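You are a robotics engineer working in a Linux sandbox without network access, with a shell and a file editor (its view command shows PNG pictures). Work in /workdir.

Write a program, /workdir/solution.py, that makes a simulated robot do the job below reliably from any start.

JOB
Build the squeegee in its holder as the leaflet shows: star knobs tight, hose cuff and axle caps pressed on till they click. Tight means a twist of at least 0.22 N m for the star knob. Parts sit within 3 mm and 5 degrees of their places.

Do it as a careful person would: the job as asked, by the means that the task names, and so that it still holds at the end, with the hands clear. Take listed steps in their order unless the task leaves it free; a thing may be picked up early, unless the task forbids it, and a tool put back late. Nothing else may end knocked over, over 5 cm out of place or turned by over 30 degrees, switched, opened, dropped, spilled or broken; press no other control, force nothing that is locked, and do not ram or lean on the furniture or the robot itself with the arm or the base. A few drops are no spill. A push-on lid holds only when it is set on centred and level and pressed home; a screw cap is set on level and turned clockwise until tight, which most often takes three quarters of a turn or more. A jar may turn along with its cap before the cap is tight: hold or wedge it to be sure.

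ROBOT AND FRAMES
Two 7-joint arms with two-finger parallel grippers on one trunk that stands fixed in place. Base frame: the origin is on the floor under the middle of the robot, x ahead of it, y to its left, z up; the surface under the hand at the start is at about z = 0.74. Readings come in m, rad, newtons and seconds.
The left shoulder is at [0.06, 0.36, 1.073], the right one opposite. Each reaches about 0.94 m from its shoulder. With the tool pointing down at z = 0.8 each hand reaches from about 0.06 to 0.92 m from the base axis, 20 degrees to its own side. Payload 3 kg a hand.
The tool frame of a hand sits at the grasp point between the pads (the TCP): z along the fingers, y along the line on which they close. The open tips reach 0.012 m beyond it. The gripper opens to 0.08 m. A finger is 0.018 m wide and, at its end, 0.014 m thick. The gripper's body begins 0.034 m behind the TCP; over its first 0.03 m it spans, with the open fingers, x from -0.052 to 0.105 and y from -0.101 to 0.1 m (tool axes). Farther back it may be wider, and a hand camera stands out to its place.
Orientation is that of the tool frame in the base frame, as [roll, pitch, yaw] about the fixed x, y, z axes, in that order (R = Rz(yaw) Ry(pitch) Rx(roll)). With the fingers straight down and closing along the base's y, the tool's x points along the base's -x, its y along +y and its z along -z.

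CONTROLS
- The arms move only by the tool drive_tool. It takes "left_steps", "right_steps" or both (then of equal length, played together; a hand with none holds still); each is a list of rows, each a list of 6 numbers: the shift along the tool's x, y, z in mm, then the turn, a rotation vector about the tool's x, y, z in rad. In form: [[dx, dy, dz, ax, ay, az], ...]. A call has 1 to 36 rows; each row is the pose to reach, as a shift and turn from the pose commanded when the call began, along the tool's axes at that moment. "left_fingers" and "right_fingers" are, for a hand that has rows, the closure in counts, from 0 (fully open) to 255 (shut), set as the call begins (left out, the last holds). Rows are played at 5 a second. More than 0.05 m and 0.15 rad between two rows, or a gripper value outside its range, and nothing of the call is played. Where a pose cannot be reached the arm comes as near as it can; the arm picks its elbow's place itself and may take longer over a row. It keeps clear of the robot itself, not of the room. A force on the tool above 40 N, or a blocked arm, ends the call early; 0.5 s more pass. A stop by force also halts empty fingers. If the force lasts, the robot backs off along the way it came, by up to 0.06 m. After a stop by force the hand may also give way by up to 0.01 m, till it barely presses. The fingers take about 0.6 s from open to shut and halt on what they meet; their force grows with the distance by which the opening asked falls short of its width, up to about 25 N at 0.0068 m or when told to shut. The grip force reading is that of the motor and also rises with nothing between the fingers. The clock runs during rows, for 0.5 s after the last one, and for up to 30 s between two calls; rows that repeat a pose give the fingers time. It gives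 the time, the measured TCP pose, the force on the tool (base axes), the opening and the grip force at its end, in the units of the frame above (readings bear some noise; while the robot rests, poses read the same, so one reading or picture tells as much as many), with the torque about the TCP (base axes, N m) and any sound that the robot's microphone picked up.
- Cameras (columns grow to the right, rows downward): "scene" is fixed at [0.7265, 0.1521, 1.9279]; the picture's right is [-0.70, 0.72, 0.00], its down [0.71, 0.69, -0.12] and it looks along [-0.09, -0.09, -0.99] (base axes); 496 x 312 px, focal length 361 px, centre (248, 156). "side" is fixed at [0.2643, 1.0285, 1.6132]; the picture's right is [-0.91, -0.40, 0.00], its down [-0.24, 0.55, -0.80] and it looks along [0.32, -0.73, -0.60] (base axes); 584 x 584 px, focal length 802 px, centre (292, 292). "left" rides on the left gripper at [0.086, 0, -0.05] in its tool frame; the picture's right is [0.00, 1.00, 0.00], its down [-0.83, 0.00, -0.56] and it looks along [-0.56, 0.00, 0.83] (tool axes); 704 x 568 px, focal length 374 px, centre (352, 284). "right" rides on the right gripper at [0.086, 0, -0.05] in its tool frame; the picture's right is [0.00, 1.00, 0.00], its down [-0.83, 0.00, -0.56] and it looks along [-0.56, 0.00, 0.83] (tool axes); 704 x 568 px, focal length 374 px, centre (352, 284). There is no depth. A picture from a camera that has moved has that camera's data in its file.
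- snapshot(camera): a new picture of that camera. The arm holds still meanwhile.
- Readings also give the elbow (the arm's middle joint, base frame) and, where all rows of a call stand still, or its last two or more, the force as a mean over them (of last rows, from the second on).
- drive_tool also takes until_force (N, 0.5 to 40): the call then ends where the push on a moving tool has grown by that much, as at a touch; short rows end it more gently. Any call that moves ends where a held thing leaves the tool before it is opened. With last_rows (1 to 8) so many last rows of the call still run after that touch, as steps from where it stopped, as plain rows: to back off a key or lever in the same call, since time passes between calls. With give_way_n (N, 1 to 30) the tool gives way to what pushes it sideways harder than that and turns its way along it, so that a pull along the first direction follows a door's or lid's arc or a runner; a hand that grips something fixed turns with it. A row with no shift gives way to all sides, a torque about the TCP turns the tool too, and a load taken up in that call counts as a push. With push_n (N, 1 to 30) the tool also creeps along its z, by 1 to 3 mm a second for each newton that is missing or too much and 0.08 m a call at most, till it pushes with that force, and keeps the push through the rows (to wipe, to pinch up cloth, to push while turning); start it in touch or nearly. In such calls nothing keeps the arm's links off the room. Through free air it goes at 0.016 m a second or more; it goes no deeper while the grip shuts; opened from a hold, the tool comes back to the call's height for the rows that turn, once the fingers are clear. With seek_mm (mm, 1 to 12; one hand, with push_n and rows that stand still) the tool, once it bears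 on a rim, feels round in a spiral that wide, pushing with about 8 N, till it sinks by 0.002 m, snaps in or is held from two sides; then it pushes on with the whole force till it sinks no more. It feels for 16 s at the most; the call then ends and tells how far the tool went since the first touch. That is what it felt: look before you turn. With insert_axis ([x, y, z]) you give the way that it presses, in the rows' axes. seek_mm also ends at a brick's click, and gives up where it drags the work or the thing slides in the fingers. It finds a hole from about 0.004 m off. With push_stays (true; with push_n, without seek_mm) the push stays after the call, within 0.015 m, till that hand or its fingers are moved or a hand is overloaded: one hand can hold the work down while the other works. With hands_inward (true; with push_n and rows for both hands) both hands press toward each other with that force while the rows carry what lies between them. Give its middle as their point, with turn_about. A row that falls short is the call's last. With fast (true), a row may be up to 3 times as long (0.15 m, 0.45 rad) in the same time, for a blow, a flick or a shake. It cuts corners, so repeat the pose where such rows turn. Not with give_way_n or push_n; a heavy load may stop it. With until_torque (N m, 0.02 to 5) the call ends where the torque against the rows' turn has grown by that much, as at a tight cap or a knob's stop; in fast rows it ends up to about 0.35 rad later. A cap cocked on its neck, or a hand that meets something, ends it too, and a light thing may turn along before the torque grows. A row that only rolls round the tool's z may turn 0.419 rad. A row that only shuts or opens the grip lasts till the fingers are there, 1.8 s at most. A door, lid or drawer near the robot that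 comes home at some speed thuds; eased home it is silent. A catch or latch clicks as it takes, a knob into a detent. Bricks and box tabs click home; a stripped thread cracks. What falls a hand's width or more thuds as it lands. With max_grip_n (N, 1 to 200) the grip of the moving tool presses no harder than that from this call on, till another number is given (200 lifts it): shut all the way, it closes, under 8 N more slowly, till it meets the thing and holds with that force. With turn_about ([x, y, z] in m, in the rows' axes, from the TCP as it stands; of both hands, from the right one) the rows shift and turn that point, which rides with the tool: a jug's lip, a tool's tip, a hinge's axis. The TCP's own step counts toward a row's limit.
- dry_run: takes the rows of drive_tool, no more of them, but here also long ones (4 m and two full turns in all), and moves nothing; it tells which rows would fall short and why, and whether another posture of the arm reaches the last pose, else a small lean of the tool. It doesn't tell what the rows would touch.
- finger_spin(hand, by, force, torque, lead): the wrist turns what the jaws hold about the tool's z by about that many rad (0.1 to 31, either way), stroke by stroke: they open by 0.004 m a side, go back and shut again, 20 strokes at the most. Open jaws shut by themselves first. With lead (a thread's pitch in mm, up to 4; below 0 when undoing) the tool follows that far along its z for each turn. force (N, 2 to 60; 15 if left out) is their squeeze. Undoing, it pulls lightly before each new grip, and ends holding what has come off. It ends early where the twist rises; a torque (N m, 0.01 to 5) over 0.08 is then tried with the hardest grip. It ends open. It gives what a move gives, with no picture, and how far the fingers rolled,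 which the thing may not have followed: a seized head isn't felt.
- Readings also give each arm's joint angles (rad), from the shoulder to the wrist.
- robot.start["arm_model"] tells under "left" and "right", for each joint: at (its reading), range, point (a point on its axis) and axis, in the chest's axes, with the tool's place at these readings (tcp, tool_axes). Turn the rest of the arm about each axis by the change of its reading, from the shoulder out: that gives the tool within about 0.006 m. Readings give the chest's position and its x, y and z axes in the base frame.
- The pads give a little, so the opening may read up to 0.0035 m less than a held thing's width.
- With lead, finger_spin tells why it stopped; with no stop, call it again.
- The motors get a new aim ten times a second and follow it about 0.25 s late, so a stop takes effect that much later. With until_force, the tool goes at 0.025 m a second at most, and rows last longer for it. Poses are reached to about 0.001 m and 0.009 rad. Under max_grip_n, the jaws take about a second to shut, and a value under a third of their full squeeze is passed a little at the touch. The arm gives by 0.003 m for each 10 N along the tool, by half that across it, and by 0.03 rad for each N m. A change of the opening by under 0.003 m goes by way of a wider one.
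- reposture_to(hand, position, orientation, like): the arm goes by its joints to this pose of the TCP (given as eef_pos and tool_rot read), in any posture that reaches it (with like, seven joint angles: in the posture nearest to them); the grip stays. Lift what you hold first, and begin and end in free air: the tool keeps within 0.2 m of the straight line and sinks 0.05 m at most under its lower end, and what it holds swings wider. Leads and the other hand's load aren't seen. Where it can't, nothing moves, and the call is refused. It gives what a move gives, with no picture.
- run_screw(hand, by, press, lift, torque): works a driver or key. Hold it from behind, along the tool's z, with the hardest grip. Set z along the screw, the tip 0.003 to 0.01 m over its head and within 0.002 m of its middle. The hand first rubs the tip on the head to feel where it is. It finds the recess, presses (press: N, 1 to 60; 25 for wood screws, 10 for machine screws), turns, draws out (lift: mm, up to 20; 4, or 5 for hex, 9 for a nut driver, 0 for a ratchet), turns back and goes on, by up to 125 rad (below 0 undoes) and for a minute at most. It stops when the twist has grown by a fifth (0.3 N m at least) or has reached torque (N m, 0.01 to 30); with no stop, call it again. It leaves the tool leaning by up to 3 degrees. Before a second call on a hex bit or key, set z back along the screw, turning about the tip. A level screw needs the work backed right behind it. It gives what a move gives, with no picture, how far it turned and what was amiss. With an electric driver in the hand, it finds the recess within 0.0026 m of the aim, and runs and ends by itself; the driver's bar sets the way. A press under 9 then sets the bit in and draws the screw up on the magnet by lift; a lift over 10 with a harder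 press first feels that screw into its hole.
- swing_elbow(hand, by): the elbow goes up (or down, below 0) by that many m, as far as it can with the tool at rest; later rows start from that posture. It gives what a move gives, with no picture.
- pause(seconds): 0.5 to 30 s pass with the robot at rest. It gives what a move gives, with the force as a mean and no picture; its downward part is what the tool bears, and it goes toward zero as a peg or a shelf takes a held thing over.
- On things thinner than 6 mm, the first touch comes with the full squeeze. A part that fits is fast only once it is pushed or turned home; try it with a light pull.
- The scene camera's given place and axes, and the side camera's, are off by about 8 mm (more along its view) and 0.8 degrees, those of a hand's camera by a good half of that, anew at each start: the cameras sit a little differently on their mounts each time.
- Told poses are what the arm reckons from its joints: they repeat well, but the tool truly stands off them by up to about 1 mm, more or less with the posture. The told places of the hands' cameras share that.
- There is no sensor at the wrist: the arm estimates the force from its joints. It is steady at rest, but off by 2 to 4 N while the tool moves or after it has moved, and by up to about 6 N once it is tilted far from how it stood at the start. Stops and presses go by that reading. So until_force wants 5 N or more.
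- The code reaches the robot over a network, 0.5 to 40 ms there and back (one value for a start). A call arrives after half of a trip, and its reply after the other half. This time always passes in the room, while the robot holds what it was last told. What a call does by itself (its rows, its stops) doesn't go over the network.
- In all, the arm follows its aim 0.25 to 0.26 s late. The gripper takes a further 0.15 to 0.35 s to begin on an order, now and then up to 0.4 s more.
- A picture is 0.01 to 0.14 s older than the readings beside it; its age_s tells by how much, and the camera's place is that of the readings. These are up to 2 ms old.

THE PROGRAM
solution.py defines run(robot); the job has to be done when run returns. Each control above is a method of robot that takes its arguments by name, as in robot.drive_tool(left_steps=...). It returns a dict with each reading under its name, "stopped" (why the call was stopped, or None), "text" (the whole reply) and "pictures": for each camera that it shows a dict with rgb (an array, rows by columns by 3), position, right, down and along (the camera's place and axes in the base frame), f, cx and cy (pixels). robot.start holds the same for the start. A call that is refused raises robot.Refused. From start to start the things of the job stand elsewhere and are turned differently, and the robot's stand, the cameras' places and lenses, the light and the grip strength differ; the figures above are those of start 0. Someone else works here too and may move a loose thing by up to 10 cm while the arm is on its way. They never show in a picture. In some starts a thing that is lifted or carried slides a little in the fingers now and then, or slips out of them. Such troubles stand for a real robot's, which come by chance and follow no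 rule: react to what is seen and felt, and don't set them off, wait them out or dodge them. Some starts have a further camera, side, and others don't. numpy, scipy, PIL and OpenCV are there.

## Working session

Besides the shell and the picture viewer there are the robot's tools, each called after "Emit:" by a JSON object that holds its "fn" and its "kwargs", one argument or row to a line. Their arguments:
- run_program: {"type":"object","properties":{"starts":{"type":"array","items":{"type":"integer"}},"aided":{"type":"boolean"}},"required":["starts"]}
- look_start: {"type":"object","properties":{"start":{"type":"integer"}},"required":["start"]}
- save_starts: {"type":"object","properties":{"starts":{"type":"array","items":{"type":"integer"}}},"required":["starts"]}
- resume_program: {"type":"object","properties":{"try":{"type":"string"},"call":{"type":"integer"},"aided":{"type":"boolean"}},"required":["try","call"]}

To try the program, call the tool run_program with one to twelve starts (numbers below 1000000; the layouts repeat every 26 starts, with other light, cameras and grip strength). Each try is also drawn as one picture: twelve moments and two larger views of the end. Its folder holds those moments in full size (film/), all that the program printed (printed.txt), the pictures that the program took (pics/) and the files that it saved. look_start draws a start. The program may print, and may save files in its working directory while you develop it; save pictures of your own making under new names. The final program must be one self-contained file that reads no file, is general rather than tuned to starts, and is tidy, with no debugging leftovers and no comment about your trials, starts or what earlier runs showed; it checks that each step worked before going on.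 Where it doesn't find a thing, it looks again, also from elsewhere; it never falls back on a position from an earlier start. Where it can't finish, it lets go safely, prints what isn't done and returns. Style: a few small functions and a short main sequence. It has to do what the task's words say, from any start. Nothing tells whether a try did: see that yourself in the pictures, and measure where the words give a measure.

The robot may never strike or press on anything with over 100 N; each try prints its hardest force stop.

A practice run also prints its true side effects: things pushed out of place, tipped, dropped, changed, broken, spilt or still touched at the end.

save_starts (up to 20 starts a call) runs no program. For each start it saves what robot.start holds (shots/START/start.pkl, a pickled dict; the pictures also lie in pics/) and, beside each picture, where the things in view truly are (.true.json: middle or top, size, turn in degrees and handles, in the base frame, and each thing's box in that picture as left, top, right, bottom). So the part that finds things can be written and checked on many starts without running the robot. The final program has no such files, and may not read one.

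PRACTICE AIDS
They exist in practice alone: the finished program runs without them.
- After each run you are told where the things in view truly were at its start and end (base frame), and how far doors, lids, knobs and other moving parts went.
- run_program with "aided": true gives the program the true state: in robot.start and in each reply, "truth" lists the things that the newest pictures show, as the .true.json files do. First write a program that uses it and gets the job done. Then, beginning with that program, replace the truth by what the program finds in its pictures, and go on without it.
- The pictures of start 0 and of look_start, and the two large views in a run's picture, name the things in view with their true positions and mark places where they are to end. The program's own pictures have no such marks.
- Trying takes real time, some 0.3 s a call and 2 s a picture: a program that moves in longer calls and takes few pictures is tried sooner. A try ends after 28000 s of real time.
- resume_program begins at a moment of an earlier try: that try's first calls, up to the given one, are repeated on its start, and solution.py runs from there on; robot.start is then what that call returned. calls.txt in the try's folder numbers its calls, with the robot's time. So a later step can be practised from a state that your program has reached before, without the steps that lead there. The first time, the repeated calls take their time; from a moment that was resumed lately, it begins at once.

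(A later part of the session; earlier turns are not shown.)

```bash
cd /workdir && cat src/10_geometry.py src/20_hand.py
```

```text
"""Builds the squeegee in its holder, step by step as the leaflet shows.

Each hand first calibrates its camera on the slots of the squeegee body. Each part is then
found by its colour, measured by fitting its outline, measured again in the fingers, set on
with a guarded move and checked. The tool leans away from the shoulder to gain reach.
Lengths are in metres and angles in radians; a pose is a 4 x 4 matrix in the base frame.
"""
import re
from contextlib import suppress
from dataclasses import dataclass, field, replace
from functools import cache
from itertools import product

import cv2
import numpy as np
from scipy.optimize import least_squares
from scipy.spatial.transform import Rotation

TABLE = 0.74
PLATE, PLATE_THICKNESS = 0.052, 0.016   # the top of the body over the bench
ARC = 0.6                   # radius of the body, the strips and the cover
SLOT_OFFSET, SLOT_HALF_WIDTH, SLOT_END = 0.022, 0.0032, 0.1727
STUDS, AXLES = (0.135, 0.06, -0.06, -0.135), (0.205, -0.205)
STUD_TOP, AXLE_TOP, NECK_TOP = 0.0345, 0.0315, 0.047     # over the top of the body
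LOBE = 2 * np.pi / 5        # from one lobe of a knob to the next
LEAD = 0.00125 / 2 / np.pi  # how far a knob sinks for each radian
TIGHT = 0.4                 # N m: the 0.22 asked for, and the error of the reading
UPPER_ARM, FOREARM, WRIST_REACH = 0.3266, 0.3928, 0.713
TRAVEL = 0.93               # height of the TCP between places
POSTURE = [-0.25, 0.25, 0, 2.0, -0.1, 0.7, -2.8]    # joint angles of an arm at rest


class Setback(Exception):
    """A step did not go as planned."""


# ---------------------------------------------------------------- poses

def shift(x=0.0, y=0.0, z=0.0):
    pose = np.eye(4)
    pose[:3, 3] = x, y, z
    return pose


def turn(x=0.0, y=0.0, z=0.0):
    pose = np.eye(4)
    pose[:3, :3] = Rotation.from_rotvec([x, y, z]).as_matrix()
    return pose


def twist(step):
    return shift(*step[:3]) @ turn(*step[3:])


def untwist(pose):
    return np.r_[pose[:3, 3], Rotation.from_matrix(pose[:3, :3]).as_rotvec()]


def apply(pose, points):
    return np.asarray(points) @ pose[:3, :3].T + pose[:3, 3]


inv = np.linalg.inv
DOWN = np.diag([-1.0, 1.0, -1.0, 1.0])


def tool(position, yaw, lean=0.0, roll=0.0):
    """A tool pose. At yaw 0 the camera is on the robot's side; a lean lifts the camera."""
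    return shift(*position) @ turn(z=yaw) @ turn(y=lean) @ turn(x=roll) @ DOWN


def raised(pose, by):
    return shift(z=by) @ pose


def at_height(pose, z):
    return raised(pose, z - pose[2, 3])


def heading(pose):
    return np.arctan2(pose[1, 0], pose[0, 0])


def distance(a, b):
    return np.linalg.norm(a[:3, 3] - b[:3, 3])


def sag(y):
    """How far the arc runs ahead of its middle at y."""
    return ARC - np.sqrt(ARC ** 2 - np.square(y))


def on_arc(y, z=0.0, x=0.0):
    return shift(sag(y) + x, y, z)


def slid(pose, by):
    """The pose of an arc that has slid along itself."""
    return pose @ shift(ARC) @ turn(z=by / ARC) @ shift(-ARC)


# ---------------------------------------------------------------- parts

def ring(radius, z, count=32, lobes=0.0):
    angle = np.linspace(0, 2 * np.pi, count, endpoint=False)
    radius = radius + lobes * np.cos(5 * angle)
    return np.c_[radius * np.cos(angle), radius * np.sin(angle), np.full(count, z)]


def turned(*profile):
    """A convex turned piece, from (radius, height) pairs in millimetres."""
    return [np.vstack([ring(r / 1000, z / 1000) for r, z in profile])]


def swept(half_length, *sections):
    """Convex pieces of an arc, from cross-sections of (half width, height) in millimetres."""
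    pieces, stations = [], np.linspace(-half_length, half_length, 19)
    for section in sections:
        cuts = [[(sag(y) + side * w / 1000, y, z / 1000) for w, z in section for side in (-1, 1)]
                for y in stations]
        pieces += [np.array(a + b) for a, b in zip(cuts, cuts[1:])]
    return pieces


def slab(half_length, half_width, tip, tip_width, *heights):
    """Convex pieces of a flat arc with chamfered ends."""
    ends = [np.array([(sag(y) + side * w / 1000, end * y, z / 1000) for side in (-1, 1) for z in heights
                      for y, w in ((half_length, half_width), (tip, tip_width))]) for end in (-1, 1)]
    return swept(half_length, [(half_width, z) for z in heights]) + ends


def star():
    """Convex pieces of the star knob: its hub and the wedges of its five-lobed head."""
    rings = [ring(r / 1000, z / 1000, 40, 0.00175) for r, z in ((14.9, 13.8), (15.7, 14.7), (15.7, 24), (13.7, 26))]
    wedges = [np.array([r[j] for r in rings for j in (i - 1, i)] + [(0, 0, 0.0138), (0, 0, 0.026)])
              for i in range(40)]
    return wedges + turned((8.2, 0), (9.2, 1), (9.2, 14))


@dataclass(eq=False)
class Kind:
    name: str
    pieces: list
    contrast: tuple         # weights of R, G and B in which the part outshines its background
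    hue: tuple              # log(R/G) and log(B/G) under the bench's white balance, where it is pale
    grip_width: float
    grip_height: float = 0.002                  # of the fingertips over the part's foot
    brightness: tuple = (25, 400)
    hue_spread: float = 0.3
    fill: float = 0.6                           # least share of its outline that has this colour
    rims: list = field(default_factory=list)    # dark holes in the top, as (x, y, z, radius)
    wall: float = 0.0                           # how far off its axis a ring is taken by its wall

    def __post_init__(self):
        corners = np.vstack(self.pieces)
        self.height = corners[:, 2].max()
        self.radius = np.linalg.norm(corners[:, :2], axis=1).max()


@dataclass(eq=False)
class Part:
    kind: Kind
    pose: np.ndarray
    score: float = 0.0


WARM, WHITE = (1, 0, -1), (1, 0, 0)
STRIP = swept(0.17, [(1.4, 0), (2.2, 1), (2.2, 40)], [(4.8, 40), (4.8, 48.2), (4, 49)])
PLAIN = Kind("plain rubber strip", STRIP, (1, -1, 0), (0.85, -0.05), 0.0096)
NOTCHED = Kind("notched rubber strip", STRIP, (0, 1, -1), (0.41, -0.87), 0.0096)
COVER = Kind("clamp cover", swept(0.168, [(27.5, 0), (27.5, 9)]), (0, 0, -1), (-0.04, 0.09), 0.055,
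             brightness=(40, 125), hue_spread=0.12)
WASHER = Kind("thick washer", turned((11.5, 0), (12.15, 0.6), (12.15, 7.4), (11.5, 8)), (2, 0, -1.3), (-0.02, 0.03),
              0.024, brightness=(175, 400), hue_spread=0.11)
KNOB = Kind("star knob", star(), WARM, (0.04, -0.55), 0.034, 0.0085, brightness=(70, 400))
GRID = Kind("debris grid", turned((11, 0), (11, 17.4), (10.4, 18)), WARM, (0.6, -0.41), 0.022, 0.0105, hue_spread=0.34,
            fill=0.45)
SEAL = Kind("neck seal", turned((22, 0), (22.6, 0.7), (22.6, 7.3), (22, 8)), (-1, 2, -1), (-0.72, -0.32), 0.009,
            hue_spread=0.45, fill=0.45, wall=0.018)
CUFF = Kind("hose cuff", turned((18.6, 0), (19.6, 1), (19.6, 49.6), (18.6, 50.6)), (-1.4, 0, 1), (-0.7, 0.55),
            0.039, 0.028)
BUSH = Kind("flanged bush", turned((11.4, 0), (11.9, 0.5), (11.9, 2.5)) + turned((8, 2.5), (8, 19.6), (6.5, 21)),
            WARM, (0.13, -0.52), 0.016, 0.005, hue_spread=0.4)
WHEEL = Kind("bumper wheel", turned((25.5, 0), (27, 1.5), (27, 15.5), (25.5, 17)), WHITE, (-0.03, 0.04), 0.054,
             0.006, brightness=(150, 400), hue_spread=0.12, fill=0.45, rims=[(0, 0, 0.017, 0.0168)])
CAP = Kind("axle cap", turned((10.3, 0), (11, 0.7), (11, 12.4), (7, 14.5), (1, 15.2)), (1, -1, 0), (0.75, -0.02),
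           0.022, 0.002)
ARCS = (PLAIN, NOTCHED, COVER)
ROUND = (WASHER, KNOB, GRID, SEAL, CUFF, BUSH, WHEEL, CAP)
# What shows best of a part in the fingers and of one that is sunk into the body, and which marks another's post.
HUBS = {WHEEL: replace(WHEEL, pieces=turned((16.8, 17), (16.8, 17.1)), contrast=(-1, 0, 0), rims=[])}
SHOWING = {PLAIN: STRIP[18:], NOTCHED: STRIP[18:], GRID: turned((11, 13), (11, 17.4), (10.4, 18))}
GUIDES = {KNOB: WASHER, CUFF: SEAL, WHEEL: BUSH, CAP: WHEEL}

PINS, PIN_RADIUS = (0.1, -0.1), 0.0035
POSTS = [(0, 0.015, NECK_TOP), *((y, 0.004, STUD_TOP) for y in STUDS), *((y, 0.004, AXLE_TOP) for y in AXLES)]
POST_PIECES = [apply(on_arc(y), np.vstack([ring(radius, 0), ring(radius, top)])) for y, radius, top in POSTS]
BODY_PIECES = (slab(0.21, 30.5, 0.223, 17, -16, 0) + POST_PIECES
               + slab(0.186, 38.6, 0.1985, 27, -52, -46) + swept(0.172, [(25, -46), (25, -16)]))


# ---------------------------------------------------------------- moving

class Hand:
    """One arm with its gripper and camera. Both hands share one dict of readings."""

    def __init__(self, robot, name, readings):
        self.robot, self.name, self.readings = robot, name, readings
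        self.side = 1 if name == "left" else -1
        model = robot.start["arm_model"][name]
        self.shoulder = np.add(readings["chest position"], model["point"][0])
        self.aim = self.pose
        self.mount = np.zeros(6)        # true place of the camera, from its told place
        self.body = None                # the squeegee body as this hand sees it
        self.gain = bench_gain(robot.start["pictures"][name])
        self.source = None              # the pose in which it took what it holds
        self.clicked = False

    def read(self, what):
        return np.array(self.readings[f"{self.name}_{what}"])

    @property
    def pose(self):
        pose = shift(*self.read("eef_pos"))
        pose[:3, :3] = Rotation.from_euler("xyz", self.read("tool_rot")).as_matrix()
        return pose

    @property
    def width(self):
        return float(self.read("gripper_width"))

    def bearing(self, position):
        return np.arctan2(position[1] - self.shoulder[1], position[0] - self.shoulder[0])

    def facing(self, position):
        """The yaw that puts the camera on the far side of the hand."""
        return self.bearing(position) - self.side * np.pi

    def angles(self, pose):
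        """Position, tilt vector and yaw of a tool pose, the yaw within the wrist's travel."""
        axis = np.cross([0, 0, -1], pose[:3, 2])
        sine = np.linalg.norm(axis)
        tilt = axis * np.arctan2(sine, -pose[2, 2]) / max(sine, 1e-12)
        middle = self.bearing(pose[:3, 3]) - self.side * 0.8
        yaw = heading(turn(*-tilt) @ pose @ DOWN)
        return np.r_[pose[:3, 3], tilt, middle + (yaw - middle + np.pi) % (2 * np.pi) - np.pi]

    def reaches(self, *poses):
        """Whether the arm is long enough for the poses, and its last two joints have the travel."""
        for pose in poses:
            span = self.shoulder - apply(pose, [0, 0, -0.207])
            along = span @ pose[:3, 2]
            across = np.linalg.norm(span - along * pose[:3, 2]) - 0.088
            length = np.hypot(along, across)
            if not 0.25 < length < WRIST_REACH:
                return False
            bend = np.arctan2(across, -along) - np.arccos((length ** 2 + FOREARM ** 2 - UPPER_ARM ** 2) / (2 * length * FOREARM))
            roll = self.side * (self.angles(pose)[6] - self.bearing(pose[:3, 3]))
            if bend < -0.33 or not -3.52 < roll < 1.9:
                return False
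        return True

    def play(self, poses, width=None, **options):
        """Plays one row for each pose. Returns why the call ended early, or None."""
        rows = [untwist(inv(self.aim) @ pose) * [1000, 1000, 1000, 1, 1, 1] for pose in poses]
        options[self.name + "_steps"] = np.round(rows, 5).tolist()
        if width is not None:
            options[self.name + "_fingers"] = int(np.clip(round(255 * (1 - width / 0.08)), 0, 255))
        try:
            reply = self.robot.drive_tool(**options)
        except self.robot.Refused as refusal:
            raise Setback(f"a move was refused: {refusal}") from refusal
        self.readings.update(reply)
        self.clicked |= bool(re.search(r"heard:.*(click|snap)", reply["text"]))
        short = "out of reach" if "out of reach" in reply["text"] else None
        ended = reply["stopped"] or short
        self.aim = self.pose if ended else poses[-1]
        return ended

    def path(self, goals, pace):
        poses, start = [], self.angles(self.aim)
        for goal in map(self.angles, goals):
            step = goal - start
            swing = np.linalg.norm(step[3:6]) + abs(step[6])
            count = int(max(np.linalg.norm(step[:3]) / pace, swing / 0.14)) + 1
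            for q in np.linspace(start, goal, count + 1)[1:]:
                poses.append(shift(*q[:3]) @ turn(*q[3:6]) @ turn(z=q[6]) @ DOWN)
            start = goal
        return poses

    def go(self, *goals, width=None, pace=0.045, settle=2):
        """Moves through free air by way of the goals."""
        poses = self.path(goals, pace)
        poses += poses[-1:] * settle
        while poses:
            swings = [np.linalg.norm(untwist(inv(self.aim) @ pose)[3:]) for pose in poses[:36]]
            count = next((i for i, swing in enumerate(swings) if swing > 2.8), len(swings))
            ended = self.play(poses[:count], width)
            if ended:
                raise Setback(f"the {self.name} hand was stopped: {ended}")
            poses, width = poses[count:], None
        if settle and distance(self.pose, self.aim) > 0.001:
            self.aim = self.pose

    def trim(self, goal, width=None):
        """Moves to the goal and takes up what the arm leaves of the way."""
        self.go(goal, width=width)
        miss = untwist(inv(self.pose) @ goal)
        if np.linalg.norm(miss[:3]) > 0.0004 or np.linalg.norm(miss[3:]) > 0.004:
            self.play([self.aim @ twist(miss)] * 2)

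    def travel(self, goal, width=None, height=TRAVEL, pace=0.045):
        """Goes up, across and down to the goal."""
        up = at_height(self.aim, max(height, self.aim[2, 3]))
        self.go(up, at_height(goal, max(height, goal[2, 3])), goal, width=width, pace=pace)

    def feel(self, *goals, force=6, pace=0.004):
        """Moves gently by way of the goals. Returns whether it met something."""
        poses = self.path(goals, pace)
        start = self.pose
        met = self.play(poses[:35] + poses[-1:], until_force=force)
        if met and force < 8 and distance(self.pose, start) < 0.002:    # the reading jumps as the arm sets off
            met = self.play(poses[:35] + poses[-1:], until_force=force)
        return bool(met)

    def seek(self, force=10):
        """Presses down and feels round for the way in. Returns whether it found one."""
        ended = self.play([self.aim] * 2, push_n=force, seek_mm=4, insert_axis=(-self.aim[2, :3]).tolist())
        self.aim = self.pose
        return bool(ended)

    def grip(self, width, squeeze=200):
        self.play([self.aim], width, max_grip_n=squeeze)

    def take(self, kind, squeeze=200):
        """Shuts the fingers on a part and checks that they hold it."""
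        self.grip(0, squeeze)
        if not -0.005 < self.width - kind.grip_width < 0.006:
            raise Setback(f"the fingers missed the {kind.name}")
        self.source, self.clicked = self.aim, False

    def let_go(self, play=0.008):
        self.grip(self.width + play)
        self.source = None
        self.go(raised(self.aim, 0.05))

    def look(self):
        return View(self.robot.snapshot(camera=self.name)["pictures"][self.name], self)

    @property
    def twisted(self):
        """Whether the shoulder has drifted toward a posture in which it runs out of travel."""
        return abs(self.read("joint angles")[[0, 2]]).max() > 1.25

    def park(self):
        rest = tool(np.r_[self.shoulder[:2] + [0.62, self.side * 0.15], 1.0], -self.side * 2.6, 0.2)
        with suppress(Setback):
            if distance(self.aim, rest) > 0.01:
                self.travel(rest)
        if self.twisted and self.aim[2, 3] > TRAVEL - 0.01:
            with suppress(self.robot.Refused):
                self.readings.update(self.robot.reposture_to(
                    hand=self.name, position=rest[:3, 3].tolist(), like=POSTURE,
                    orientation=Rotation.from_matrix(rest[:3, :3]).as_euler("xyz").tolist()))
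                self.aim = self.pose
```

```bash
cd /workdir && cat src/30_vision.py src/40_survey.py
```

```text
# ---------------------------------------------------------------- seeing

BENCH = np.array([135.0, 163.0, 188.0], np.float32)
# Edges of a finger pad's outline: both ends (mm from the pad's face) and the normal in the picture.
PAD_EDGES = [((7.3, 1, 9.8), (7.3, 7, 9.8), (0, -1)),
             ((-8.75, 1, -6.3), (-8.75, 7, -6.3), (0, 1)),
             ((-8.75, 0, -5.5), (-8.75, 0, 0), (-0.94, 0.33)),
             ((-8.6, 0, 8.2), (-6, 0, 11.2), (-1, 0))]


def sample(image, pixels):
    pixels = pixels.astype(np.float32)
    return cv2.remap(image, pixels[..., 0], pixels[..., 1], cv2.INTER_LINEAR,
                     borderMode=cv2.BORDER_REPLICATE)


def hues(rgb):
    light = np.log(rgb + 4)
    return light[..., [0, 2]] - light[..., 1:2]


def bench_gain(picture):
    """Gains of R, G and B that give the bench its usual colour in this camera."""
    view = View(picture)
    patch, seen = view.from_above(cv2.blur(view.rgb, (5, 5)), TABLE, (0.76, picture["position"][1]), (0.16, 0.3), 0.008)
    hue = hues(patch[seen]) @ [1, 1j]
    commonest = max(hue[::5], key=lambda value: np.sum(abs(hue - value) < 0.03))
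    return BENCH / np.percentile(patch[seen][abs(hue - commonest) < 0.04], 65, axis=0)


def finger_pieces(width):
    """Convex pieces of both fingers in the tool frame."""
    tip = [(x, y, z) for x in (-0.0095, 0.0095) for y in (0, 0.0135) for z in (-0.006, 0.012)]
    shank = [(x, y, z) for x in (-0.0105, 0.0105)
             for y, z in ((0.008, -0.006), (0.0135, -0.006), (0.027, -0.022), (0.01, -0.036), (0.027, -0.036))]
    return [(np.array(piece) + [0, width / 2, 0]) * [1, side, 1] for piece in (tip, shank) for side in (-1, 1)]


class View:
    """A picture with its camera; that of a hand is white balanced and knows what is hidden."""

    def __init__(self, picture, hand=None):
        self.rgb = picture["rgb"].astype(np.float32)
        self.told = shift(*picture["position"])
        axes = np.array([picture["right"], picture["down"], picture["along"]]).T
        self.told[:3, :3] = Rotation.from_matrix(axes).as_matrix()
        self.focal, self.centre = picture["f"], np.array([picture["cx"], picture["cy"]]) - 0.5
        self.mount = hand.mount if hand else np.zeros(6)
        self.open = np.pad(np.ones(np.subtract(self.rgb.shape[:2], 6), np.uint8), 3)
        if hand:
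            self.tcp = hand.pose
            self.rgb *= hand.gain
            self.expose()
            self.hide(finger_pieces(hand.width), self.tcp, 3 if hand.mount.any() else 25)

    def expose(self):
        coarse = cv2.blur(self.rgb, (5, 5))[::5, ::5]
        bench = coarse[np.linalg.norm(hues(coarse) - hues(BENCH), axis=-1) < 0.05]
        if len(bench) > 300:
            self.rgb *= BENCH[1] / np.percentile(bench[:, 1], 65)

    @property
    def camera(self):
        return self.told @ twist(self.mount)

    def project(self, points, camera=None):
        local = apply(inv(self.camera if camera is None else camera), points)
        return local[..., :2] / np.maximum(local[..., 2:], 0.01) * self.focal + self.centre

    def ground(self, pixel, z):
        """The point at height z that is seen at this pixel."""
        camera = self.camera
        ray = camera[:3, :3] @ np.r_[(np.asarray(pixel) - self.centre) / self.focal, 1]
        return camera[:3, 3] + ray * (z - camera[2, 3]) / min(ray[2], -1e-6)

    def shows(self, pixels):
        return sample(self.open, pixels[None])[0] > 0

    def hulls(self, pieces, pose):
        """The outline in the picture of each piece, as its corners and their pixels."""
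        pixels = np.split(self.project(apply(pose, np.vstack(pieces))), np.cumsum([len(p) for p in pieces]))
        for corners, spots in zip(pieces, pixels):
            order = cv2.convexHull(spots.astype(np.float32), returnPoints=False)[:, 0]
            yield corners[order], spots[order]

    def paint(self, pieces, pose):
        mask = np.zeros_like(self.open)
        for _, spots in self.hulls(pieces, pose):
            cv2.fillConvexPoly(mask, np.round(spots * 16).astype(np.int32), 1, shift=4)
        return mask

    def hide(self, pieces, pose, margin=4):
        self.open[cv2.dilate(self.paint(pieces, pose), np.ones((2 * margin + 1,) * 2)) > 0] = 0

    def channel(self, weights):
        return cv2.GaussianBlur(self.rgb @ np.float32(weights), (0, 0), 0.8)

    def coloured(self, kind):
        """Mask of the pixels that have the colour of this kind of part."""
        rgb = cv2.GaussianBlur(self.rgb, (0, 0), 0.8)
        light, hue, wanted = rgb.mean(axis=-1), hues(rgb) @ [1, 1j], complex(*kind.hue)
        if abs(wanted) < 0.2:
            near = abs(hue - wanted) < kind.hue_spread
        else:
            near = (abs(hue) > 0.55 * abs(wanted)) & (abs(np.angle(hue / wanted)) < kind.hue_spread)
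        return (near & (light > kind.brightness[0]) & (light < kind.brightness[1])).astype(np.uint8) & self.open

    def from_above(self, image, z, middle, half, step):
        """The image laid on the plane at height z (rows along x), and where it is seen."""
        x, y = (m + np.arange(-round(h / step), round(h / step) + 1) * step for m, h in zip(middle, half))
        pixels = self.project(np.stack(np.broadcast_arrays(x[:, None], y[None], z), axis=-1))
        return sample(image, pixels), sample(self.open, pixels) > 0


def find_edges(image, pixels, normals, reach):
    """The steepest fall of the image along each normal: its offset in pixels and its steepness."""
    offsets = np.arange(-reach - 1, reach + 1.1, 0.5)
    lines = pixels[:, None] + offsets[:, None] * normals[:, None]
    along = (normals[:, ::-1] * [1, -1])[:, None]
    profile = sum(sample(image, lines + k * along) for k in (-1, 0, 1)) / 3
    fall, offsets = profile[:, :-2] - profile[:, 2:], offsets[1:-1]
    best = np.argmax((fall * np.exp(-0.5 * (offsets / reach) ** 2))[:, 1:-1], axis=1) + 1
    before, peak, after = (fall[np.arange(len(best)), best + k] for k in (-1, 0, 1))
    nudge = (before - after) / np.minimum(before - 2 * peak + after, -1e-6) / 4
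    return offsets[best] + np.clip(nudge, -0.5, 0.5), np.where(peak >= np.maximum(before, after), peak, 0)


def image_normals(view, pose, points, outward):
    """Normals in the picture of level edges with these outward directions."""
    pixels = view.project(apply(pose, points))
    along = view.project(apply(pose, points + 1e-4 * np.cross(outward, [0, 0, 1]))) - pixels
    out = view.project(apply(pose, points + 1e-4 * outward)) - pixels
    normals = along[:, ::-1] * [1, -1] / np.linalg.norm(along, axis=1, keepdims=True)
    return normals * np.sign(np.sum(normals * out, axis=1, keepdims=True))


def outline(view, kind, pose):
    """Points on the visible outline of a part, with their outward normals in the picture."""
    corners, spots = zip(*view.hulls(kind.pieces, pose))
    start, end = np.vstack(corners), np.vstack([np.roll(c, -1, axis=0) for c in corners])
    sides = np.vstack([np.roll(s, -1, axis=0) - s for s in spots])
    lengths = np.linalg.norm(sides, axis=1) + 1e-9
    counts = np.clip(np.ceil(lengths / 5), 1, 12).astype(int)
    index = np.repeat(np.arange(len(counts)), counts)
    share = (np.arange(len(index)) - (np.cumsum(counts) - counts)[index] + 0.5) / counts[index]
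    points = start[index] + share[:, None] * (end - start)[index]
    normals = (sides[:, ::-1] * [1, -1] / lengths[:, None])[index]
    pixels = view.project(apply(pose, points))
    outer = sample(view.paint(kind.pieces, pose) * 255, (pixels + 1.6 * normals)[None])[0] < 100
    points, normals = points[outer], normals[outer]
    for x, y, z, radius in kind.rims:
        rim = ring(radius, z) + [x, y, 0]
        points = np.vstack([points, rim])
        normals = np.vstack([normals, image_normals(view, pose, rim, -ring(1, 0))])
    return points, normals


def slot_edges(view, _, pose):
    """Points on the edges of the body's slots and pin holes, with normals toward the dark side."""
    points, outward = [], []
    y, across = np.linspace(-0.168, 0.168, 70), np.linspace(-0.0018, 0.0018, 6)
    for slot in (-SLOT_OFFSET, SLOT_OFFSET):
        for side in (-1, 1):
            points += [np.c_[sag(y) + slot + side * SLOT_HALF_WIDTH, y, 0 * y],
                       np.c_[sag(SLOT_END) + slot + across, side * SLOT_END + 0 * across, 0 * across]]
            outward += [-side * np.c_[1 + 0 * y, -y / ARC, 0 * y], np.tile([0, -side, 0], (len(across), 1))]
    points = np.vstack(points + [apply(on_arc(y), ring(PIN_RADIUS, 0, 20)) for y in PINS])
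    outward = np.vstack(outward + [-ring(1, 0, 20) for _ in PINS])
    behind = sample(view.paint(POST_PIECES, pose) * 255, view.project(apply(pose, points))[None])[0] > 0
    return points[~behind], image_normals(view, pose, points[~behind], outward[~behind])


def match_edges(view, image, kind, pose, reach, edges):
    """Model points, their normals, the pixels where edges were found, and which count."""
    points, normals = edges(view, kind, pose)
    pixels = view.project(apply(pose, points))
    shown = view.shows(pixels)
    if shown.sum() < 12:
        raise Setback("a part is out of sight")
    points, normals, pixels = points[shown], normals[shown], pixels[shown]
    offsets, steepness = find_edges(image, pixels, normals, reach)
    return points, normals, pixels + offsets[:, None] * normals, steepness > max(4, 0.15 * np.percentile(steepness, 80))


def fit(view, kind, pose, spread, frame=None, reaches=(8, 4, 2), edges=outline):
    """Fits a pose to the edges in a view; spread says how free it is along the frame's axes.

    Returns the pose and the share of the outline that lies on an edge of the picture.
    """
    image = view.channel(kind.contrast if kind else (1 / 3, 1 / 3, 1 / 3))
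    frame = pose if frame is None else frame
    spread, local, step = np.array(spread), inv(frame) @ pose, np.zeros(6)
    for reach in reaches:
        points, normals, found, clear = match_edges(view, image, kind, pose, reach, edges)

        def misses(trial):
            spots = view.project(apply(frame @ twist(trial * spread) @ local, points))
            return np.sum((spots - found) * normals, axis=1)

        slopes = np.array([misses(step + d) - misses(step - d) for d in 1e-3 * np.eye(6)]).T / 2e-3
        for _ in range(4):
            miss = misses(step)
            weighted = slopes.T * clear / (1 + (miss / (0.25 * reach + 0.2)) ** 2)
            step = step - np.linalg.solve(weighted @ slopes + np.eye(6), weighted @ miss + step)
        pose = frame @ twist(step * spread) @ local
    return pose, np.mean(clear & (abs(misses(step)) < 1.3))


def match_arc(view, image, z, bands):
    """The pose on the plane at z where the image is high along bands of (x, half width, half length, value)."""
    step, middle, half = 0.002, np.array([0.74, 0.0]), np.array([0.34, 0.65])
    plan, seen = view.from_above(image, z, middle, half, step)
    plan[~seen] = np.median(plan[seen])
    grid = np.stack(np.meshgrid(np.arange(-70, 71), np.arange(-125, 126), [0], indexing="ij"), axis=-1)[:, :, 0] * step
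    best = (-np.inf, None)
    for yaw in np.arange(-0.4, 0.41, 0.02):
        x, y, _ = apply(turn(z=-yaw), grid).transpose(2, 0, 1)
        pattern = np.zeros(x.shape, np.float32)
        for offset, half_width, half_length, value in bands:
            pattern[(abs(x - sag(y) - offset) < half_width) & (abs(y) < half_length)] = value
        pattern[pattern < 0] *= pattern[pattern > 0].sum() / -pattern[pattern < 0].sum()
        scores = cv2.filter2D(plan, -1, pattern / pattern[pattern > 0].sum(), borderType=cv2.BORDER_REPLICATE)
        cell = np.unravel_index(np.argmax(scores), scores.shape)
        if scores[cell] > best[0]:
            best = (scores[cell], shift(*(middle - half + np.array(cell) * step), z) @ turn(z=yaw))
    return best[1]


LEVEL = (0.02, 0.02, 0.0003, 0, 0, 0.2)     # spread of a part that stands on the bench


def find_body(view):
    bands = [(0, 0.042, 0.24, -1), (0, 0.03, 0.222, 1),
             (-SLOT_OFFSET, 0.003, SLOT_END, -4), (SLOT_OFFSET, 0.003, SLOT_END, -4)]
    guess = match_arc(view, view.channel(WHITE), TABLE + PLATE, bands)
    guesses = [slid(guess, by) for by in np.arange(-0.03, 0.031, 0.005)]
    fits = [fit(view, None, pose, (0.02, 0.02, 0.01, 0.01, 0.01, 0.1), reaches=(6, 4, 3, 2), edges=slot_edges)
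            for pose in guesses]
    return max(fits, key=lambda result: result[1])


def pad_edges(views, width):
    """Points on the outline of both finger pads (tool frame), their normals, and where they are seen."""
    image = -np.mean([view.channel((1 / 3,) * 3) for view in views], axis=0)
    shifts = np.stack(np.meshgrid(np.arange(-45, 46), np.arange(-45, 46)), axis=-1).reshape(-1, 1, 2)
    results = []
    for side in (-1, 1):
        points = np.vstack([np.linspace(a, b, 8) for a, b, _ in PAD_EDGES]) / 1000
        points = (points + [0, width / 2, 0]) * [1, side, 1]
        normals = np.repeat([normal for _, _, normal in PAD_EDGES], 8, axis=0) * [side, 1]
        trials = views[0].project(apply(views[0].tcp, points)) + shifts
        falls = sample(image, trials - 1.5 * normals) - sample(image, trials + 1.5 * normals)
        pixels = trials[np.argmax(np.minimum(falls, 30).sum(axis=1))]
        offsets, steepness = find_edges(image, pixels, normals, 2)
        results.append((points, normals, pixels + offsets[:, None] * normals, steepness > 4))
    return [np.concatenate(pair) for pair in zip(*results)]


def calibrate(hand, views):
    """Finds the camera's true mount and the body's pose from the slots and the finger pads."""
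    fits = [find_body(view) for view in views]
    sightings = [(view, match_edges(view, view.channel((1 / 3,) * 3), None, pose, 2, slot_edges))
                 for view, (pose, support) in zip(views, fits) if support > 0.4]
    if len(sightings) < 3:
        raise Setback("the body was not seen clearly")
    pads = pad_edges(views, hand.width)
    rough = max(fits, key=lambda result: result[1])[0]
    rough = shift(*rough[:2, 3], TABLE + PLATE) @ turn(z=heading(rough))
    spread = np.r_[[0.005] * 3, [0.008] * 3, 0.02, 0.02, 0.001, 1e-5, 1e-5, 0.05,
                   ([0.0004] * 3 + [0.001] * 3) * len(sightings)]

    def gaps(view, mount, pose, edges):
        points, normals, found, clear = edges
        spots = view.project(apply(pose, points), view.told @ twist(mount))
        return np.sum((spots - found) * normals, axis=1)[clear]

    def misses(trial):
        mount, offset, *errors = (trial * spread).reshape(-1, 6)
        slots = [0.4 * gaps(view, mount, rough @ twist(offset) @ twist(error), edges)
                 for (view, edges), error in zip(sightings, errors)]
        return np.concatenate([trial, gaps(views[0], mount, views[0].tcp, pads), *slots])

    solution = least_squares(misses, np.zeros(len(spread)), loss="soft_l1").x * spread
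    hand.mount, hand.body = solution[:6], rough @ twist(solution[6:12])


def match_ends(view, kind, pose):
    """Slides a long part along its arc to where it best covers its colour."""
    votes = 2.0 * view.coloured(kind) - view.open
    return max((slid(pose, by) for by in sorted(np.arange(-0.04, 0.041, 0.002), key=abs)),
               key=lambda trial: np.sum(votes * view.paint(kind.pieces, trial)))


def measure(view, kind, guess, spread=LEVEL, frame=None):
    """Fits a part near the guess, and scores it from 0 to 1 by its edges and its colour."""
    colour, best = view.coloured(kind), Part(kind, guess)
    for angle in (0, 0.42, -0.42) if kind is KNOB else (0,):
        try:
            pose, support = fit(view, kind, guess @ turn(z=angle), spread, frame)
        except Setback:
            continue
        shape = view.paint(kind.pieces, pose)
        near, far = (cv2.dilate(shape, np.ones((size, size))) for size in (7, 17))
        fill, spill = (np.sum(colour & area) / max(np.sum(view.open & area), 30) for area in (shape, far - near))
        score = support * min(fill / kind.fill, 1) * max(1 - 2 * spill, 0)
        if score > best.score:
            best = Part(kind, pose, score)
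    return best


def spot(view, kind):
    """What may be parts of this kind that stand on the bench in this view."""
    colour = view.coloured(kind).astype(np.float32)
    if kind not in ROUND:
        width = kind.grip_width / 2
        guess = match_arc(view, colour, TABLE + 0.9 * kind.height, [(0, width + 0.01, 0.19, -1), (0, width, 0.17, 1)])
        guesses = [match_ends(view, kind, measure(view, kind, at_height(guess, TABLE)).pose)]
    else:
        step, middle, half = 0.002, np.array([0.77, 0.0]), np.array([0.26, 0.76])
        plan, _ = view.from_above(colour, TABLE + 0.7 * kind.height, middle, half, step)
        size = round(kind.radius / step / 0.9) | 1
        scores = cv2.GaussianBlur(plan, (0, 0), 0.7 * size) - cv2.GaussianBlur(plan, (0, 0), 1.6 * size)
        peaks = np.argwhere((scores > 0.07) & (scores == cv2.dilate(scores, np.ones((2 * size + 1,) * 2))))
        guesses = [shift(*(middle - half + peak * step), TABLE) for peak in peaks]
    return [measure(view, kind, guess) for guess in guesses]


# ---------------------------------------------------------------- finding things

class Job:
    """The two hands, the parts that lie loose on the bench and those that are built in."""

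    def __init__(self, robot):
        readings = dict(robot.start)
        self.hands = [Hand(robot, name, readings) for name in ("left", "right")]
        self.loose = []
        self.built = []         # poses in the body's frame
        self.leaflet = []       # convex pieces
        self.missed = None      # where the part now in work was last seen
        self.tried = []         # the poses in which it could not be gripped

    def use(self, hand):
        """Takes the other hand out of the way, and untwists this one."""
        for other in self.hands:
            if other is not hand or hand.twisted:
                other.park()
        return hand

    def beside_body(self):
        """The hand on whose side the body stands."""
        return self.use(self.hands[0 if self.hands[0].body[1, 3] > -0.02 else 1])

    def look_at_bench(self, hand):
        view = hand.look()
        view.hide(BODY_PIECES, hand.body)
        for part in self.built:
            view.hide(part.kind.pieces, hand.body @ part.pose)
        return view

    def notice(self, view, kinds):
        """Brings the list of loose parts up to date with a view."""
        found = [part for kind in kinds for part in spot(view, kind)]
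        found += [measure(view, part.kind, part.pose) for part in self.loose if part.kind in kinds]
        seen = []
        for part in sorted(found, key=lambda part: -part.score):
            if part.score > 0.35 and not any(same(part, other) for other in seen):
                seen.append(part)
        for part in seen:
            rivals = [other for other in self.loose if same(part, other)]
            if all(other.score < part.score + 0.2 * (other.kind is part.kind) for other in rivals):
                self.loose = [other for other in self.loose if other not in rivals] + [part]


def same(part, other):
    if part.kind in ROUND and other.kind in ROUND:
        return distance(part.pose, other.pose) < 0.7 * (part.kind.radius + other.kind.radius)
    return part.kind is other.kind


def overlook(hand, spot, yaw, pitch, span):
    """The tool pose from which the camera looks at a spot from this far away."""
    pose = tool((0, 0, 0), yaw, pitch)
    sight = apply(pose, [0.086, 0, -0.05]) + span * apply(pose, [-0.38, 0, 0.925])
    return within_reach(hand, shift(*(np.asarray(spot) - sight)) @ pose)


def within_reach(hand, pose):
    for _ in range(60):
        if not hand.reaches(pose):
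            pose = shift(*0.01 * (hand.shoulder - pose[:3, 3]) * [1, 1, 0]) @ pose
    return pose


def learn_body(hand):
    """Looks at the body from several sides to calibrate the hand's camera."""
    side = hand.side
    hand.travel(overlook(hand, (0.8, side * 0.08, TABLE + PLATE), -side * np.pi, 0.4, 0.3), width=0.08)
    views = [hand.look()]
    body, _ = find_body(views[0])
    for y, yaw, lean, height in ((0.05, 0, -0.3, 0.12), (0.12, np.pi / 2, 0, 0.1), (0.12, np.pi, 0.45, 0.085)):
        hand.go(within_reach(hand, tool(apply(body, [-0.02, side * y, height]), -side * yaw, lean)), settle=3)
        views.append(hand.look())
    calibrate(hand, views)


def leaflet_pieces(view, body):
    """Steps that rise from the foot of the leaflet, if it is seen behind the body."""
    step, middle, half = 0.005, body[:2, 3] + [0.22, 0], np.array([0.16, 0.4])
    plan, seen = view.from_above(cv2.blur(view.rgb, (3, 3)), TABLE, middle, half, step)
    other = np.uint8(seen & (np.linalg.norm(hues(plan) - hues(BENCH), axis=-1) > 0.13))
    patches = cv2.findContours(other, cv2.RETR_EXTERNAL, cv2.CHAIN_APPROX_SIMPLE)[0]
    feet = [middle - half + patch[:, 0, ::-1] * step for patch in patches if np.ptp(patch[:, 0, 0]) * step > 0.12]
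    return [np.c_[foot + [back - step, 0], np.full(len(foot), TABLE + 0.02 + 2.7 * back)]
            for foot in feet for back in np.arange(0, 0.08, 0.008)]


def scan(job, hand, x, y, span):
    """Looks down at a place on the bench and notes the small parts there."""
    job.use(hand).travel(overlook(hand, (x, y, TABLE), -hand.side * np.pi, 0.4, span), width=0.08)
    view = job.look_at_bench(hand)
    job.notice(view, ROUND)
    return view


def survey(job):
    for hand in job.hands[::-1]:
        learn_body(job.use(hand))
        for x, y, span in ((0.02, 0.13, 0.36), (0, 0.45, 0.36), (-0.13, 0.33, 0.33)):
            job.leaflet += leaflet_pieces(scan(job, hand, *apply(hand.body, (x, hand.side * y, 0))[:2], span), hand.body)


def find_round(job, kind):
    """The loose parts of a kind; looks all over the bench while none is known."""
    places = [apply(job.hands[0].body, (x, side * y, 0))[:2]
              for x in (-0.11, 0.07) for y in (0.3, 0.06, 0.52) for side in (1, -1)]
    while not (parts := [part for part in job.loose if part.kind is kind]):
        if not places:
            raise Setback(f"no {kind.name} was found")
        x, y = places.pop(0)
        scan(job, job.hands[int(y < 0)], x, y, 0.28)
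    return parts


def find_arc(job, hand, kind):
    """Looks for a strip or the cover, from more than one place if need be."""
    for x, y, span in ((-0.125, 0.0, 0.34), (-0.07, 0.12, 0.4), (-0.15, -0.1, 0.4)):
        place = apply(hand.body, (x, hand.side * y, -PLATE))
        hand.travel(overlook(hand, place, -hand.side * np.pi, 0.4, span), width=0.08)
        job.loose = [part for part in job.loose if part.kind in ROUND]
        job.notice(job.look_at_bench(hand), ARCS[ARCS.index(kind):] + ROUND)
        for part in job.loose:
            if part.kind is kind:
                job.loose.remove(part)
                return part
    raise Setback(f"the {kind.name} was not found")
```

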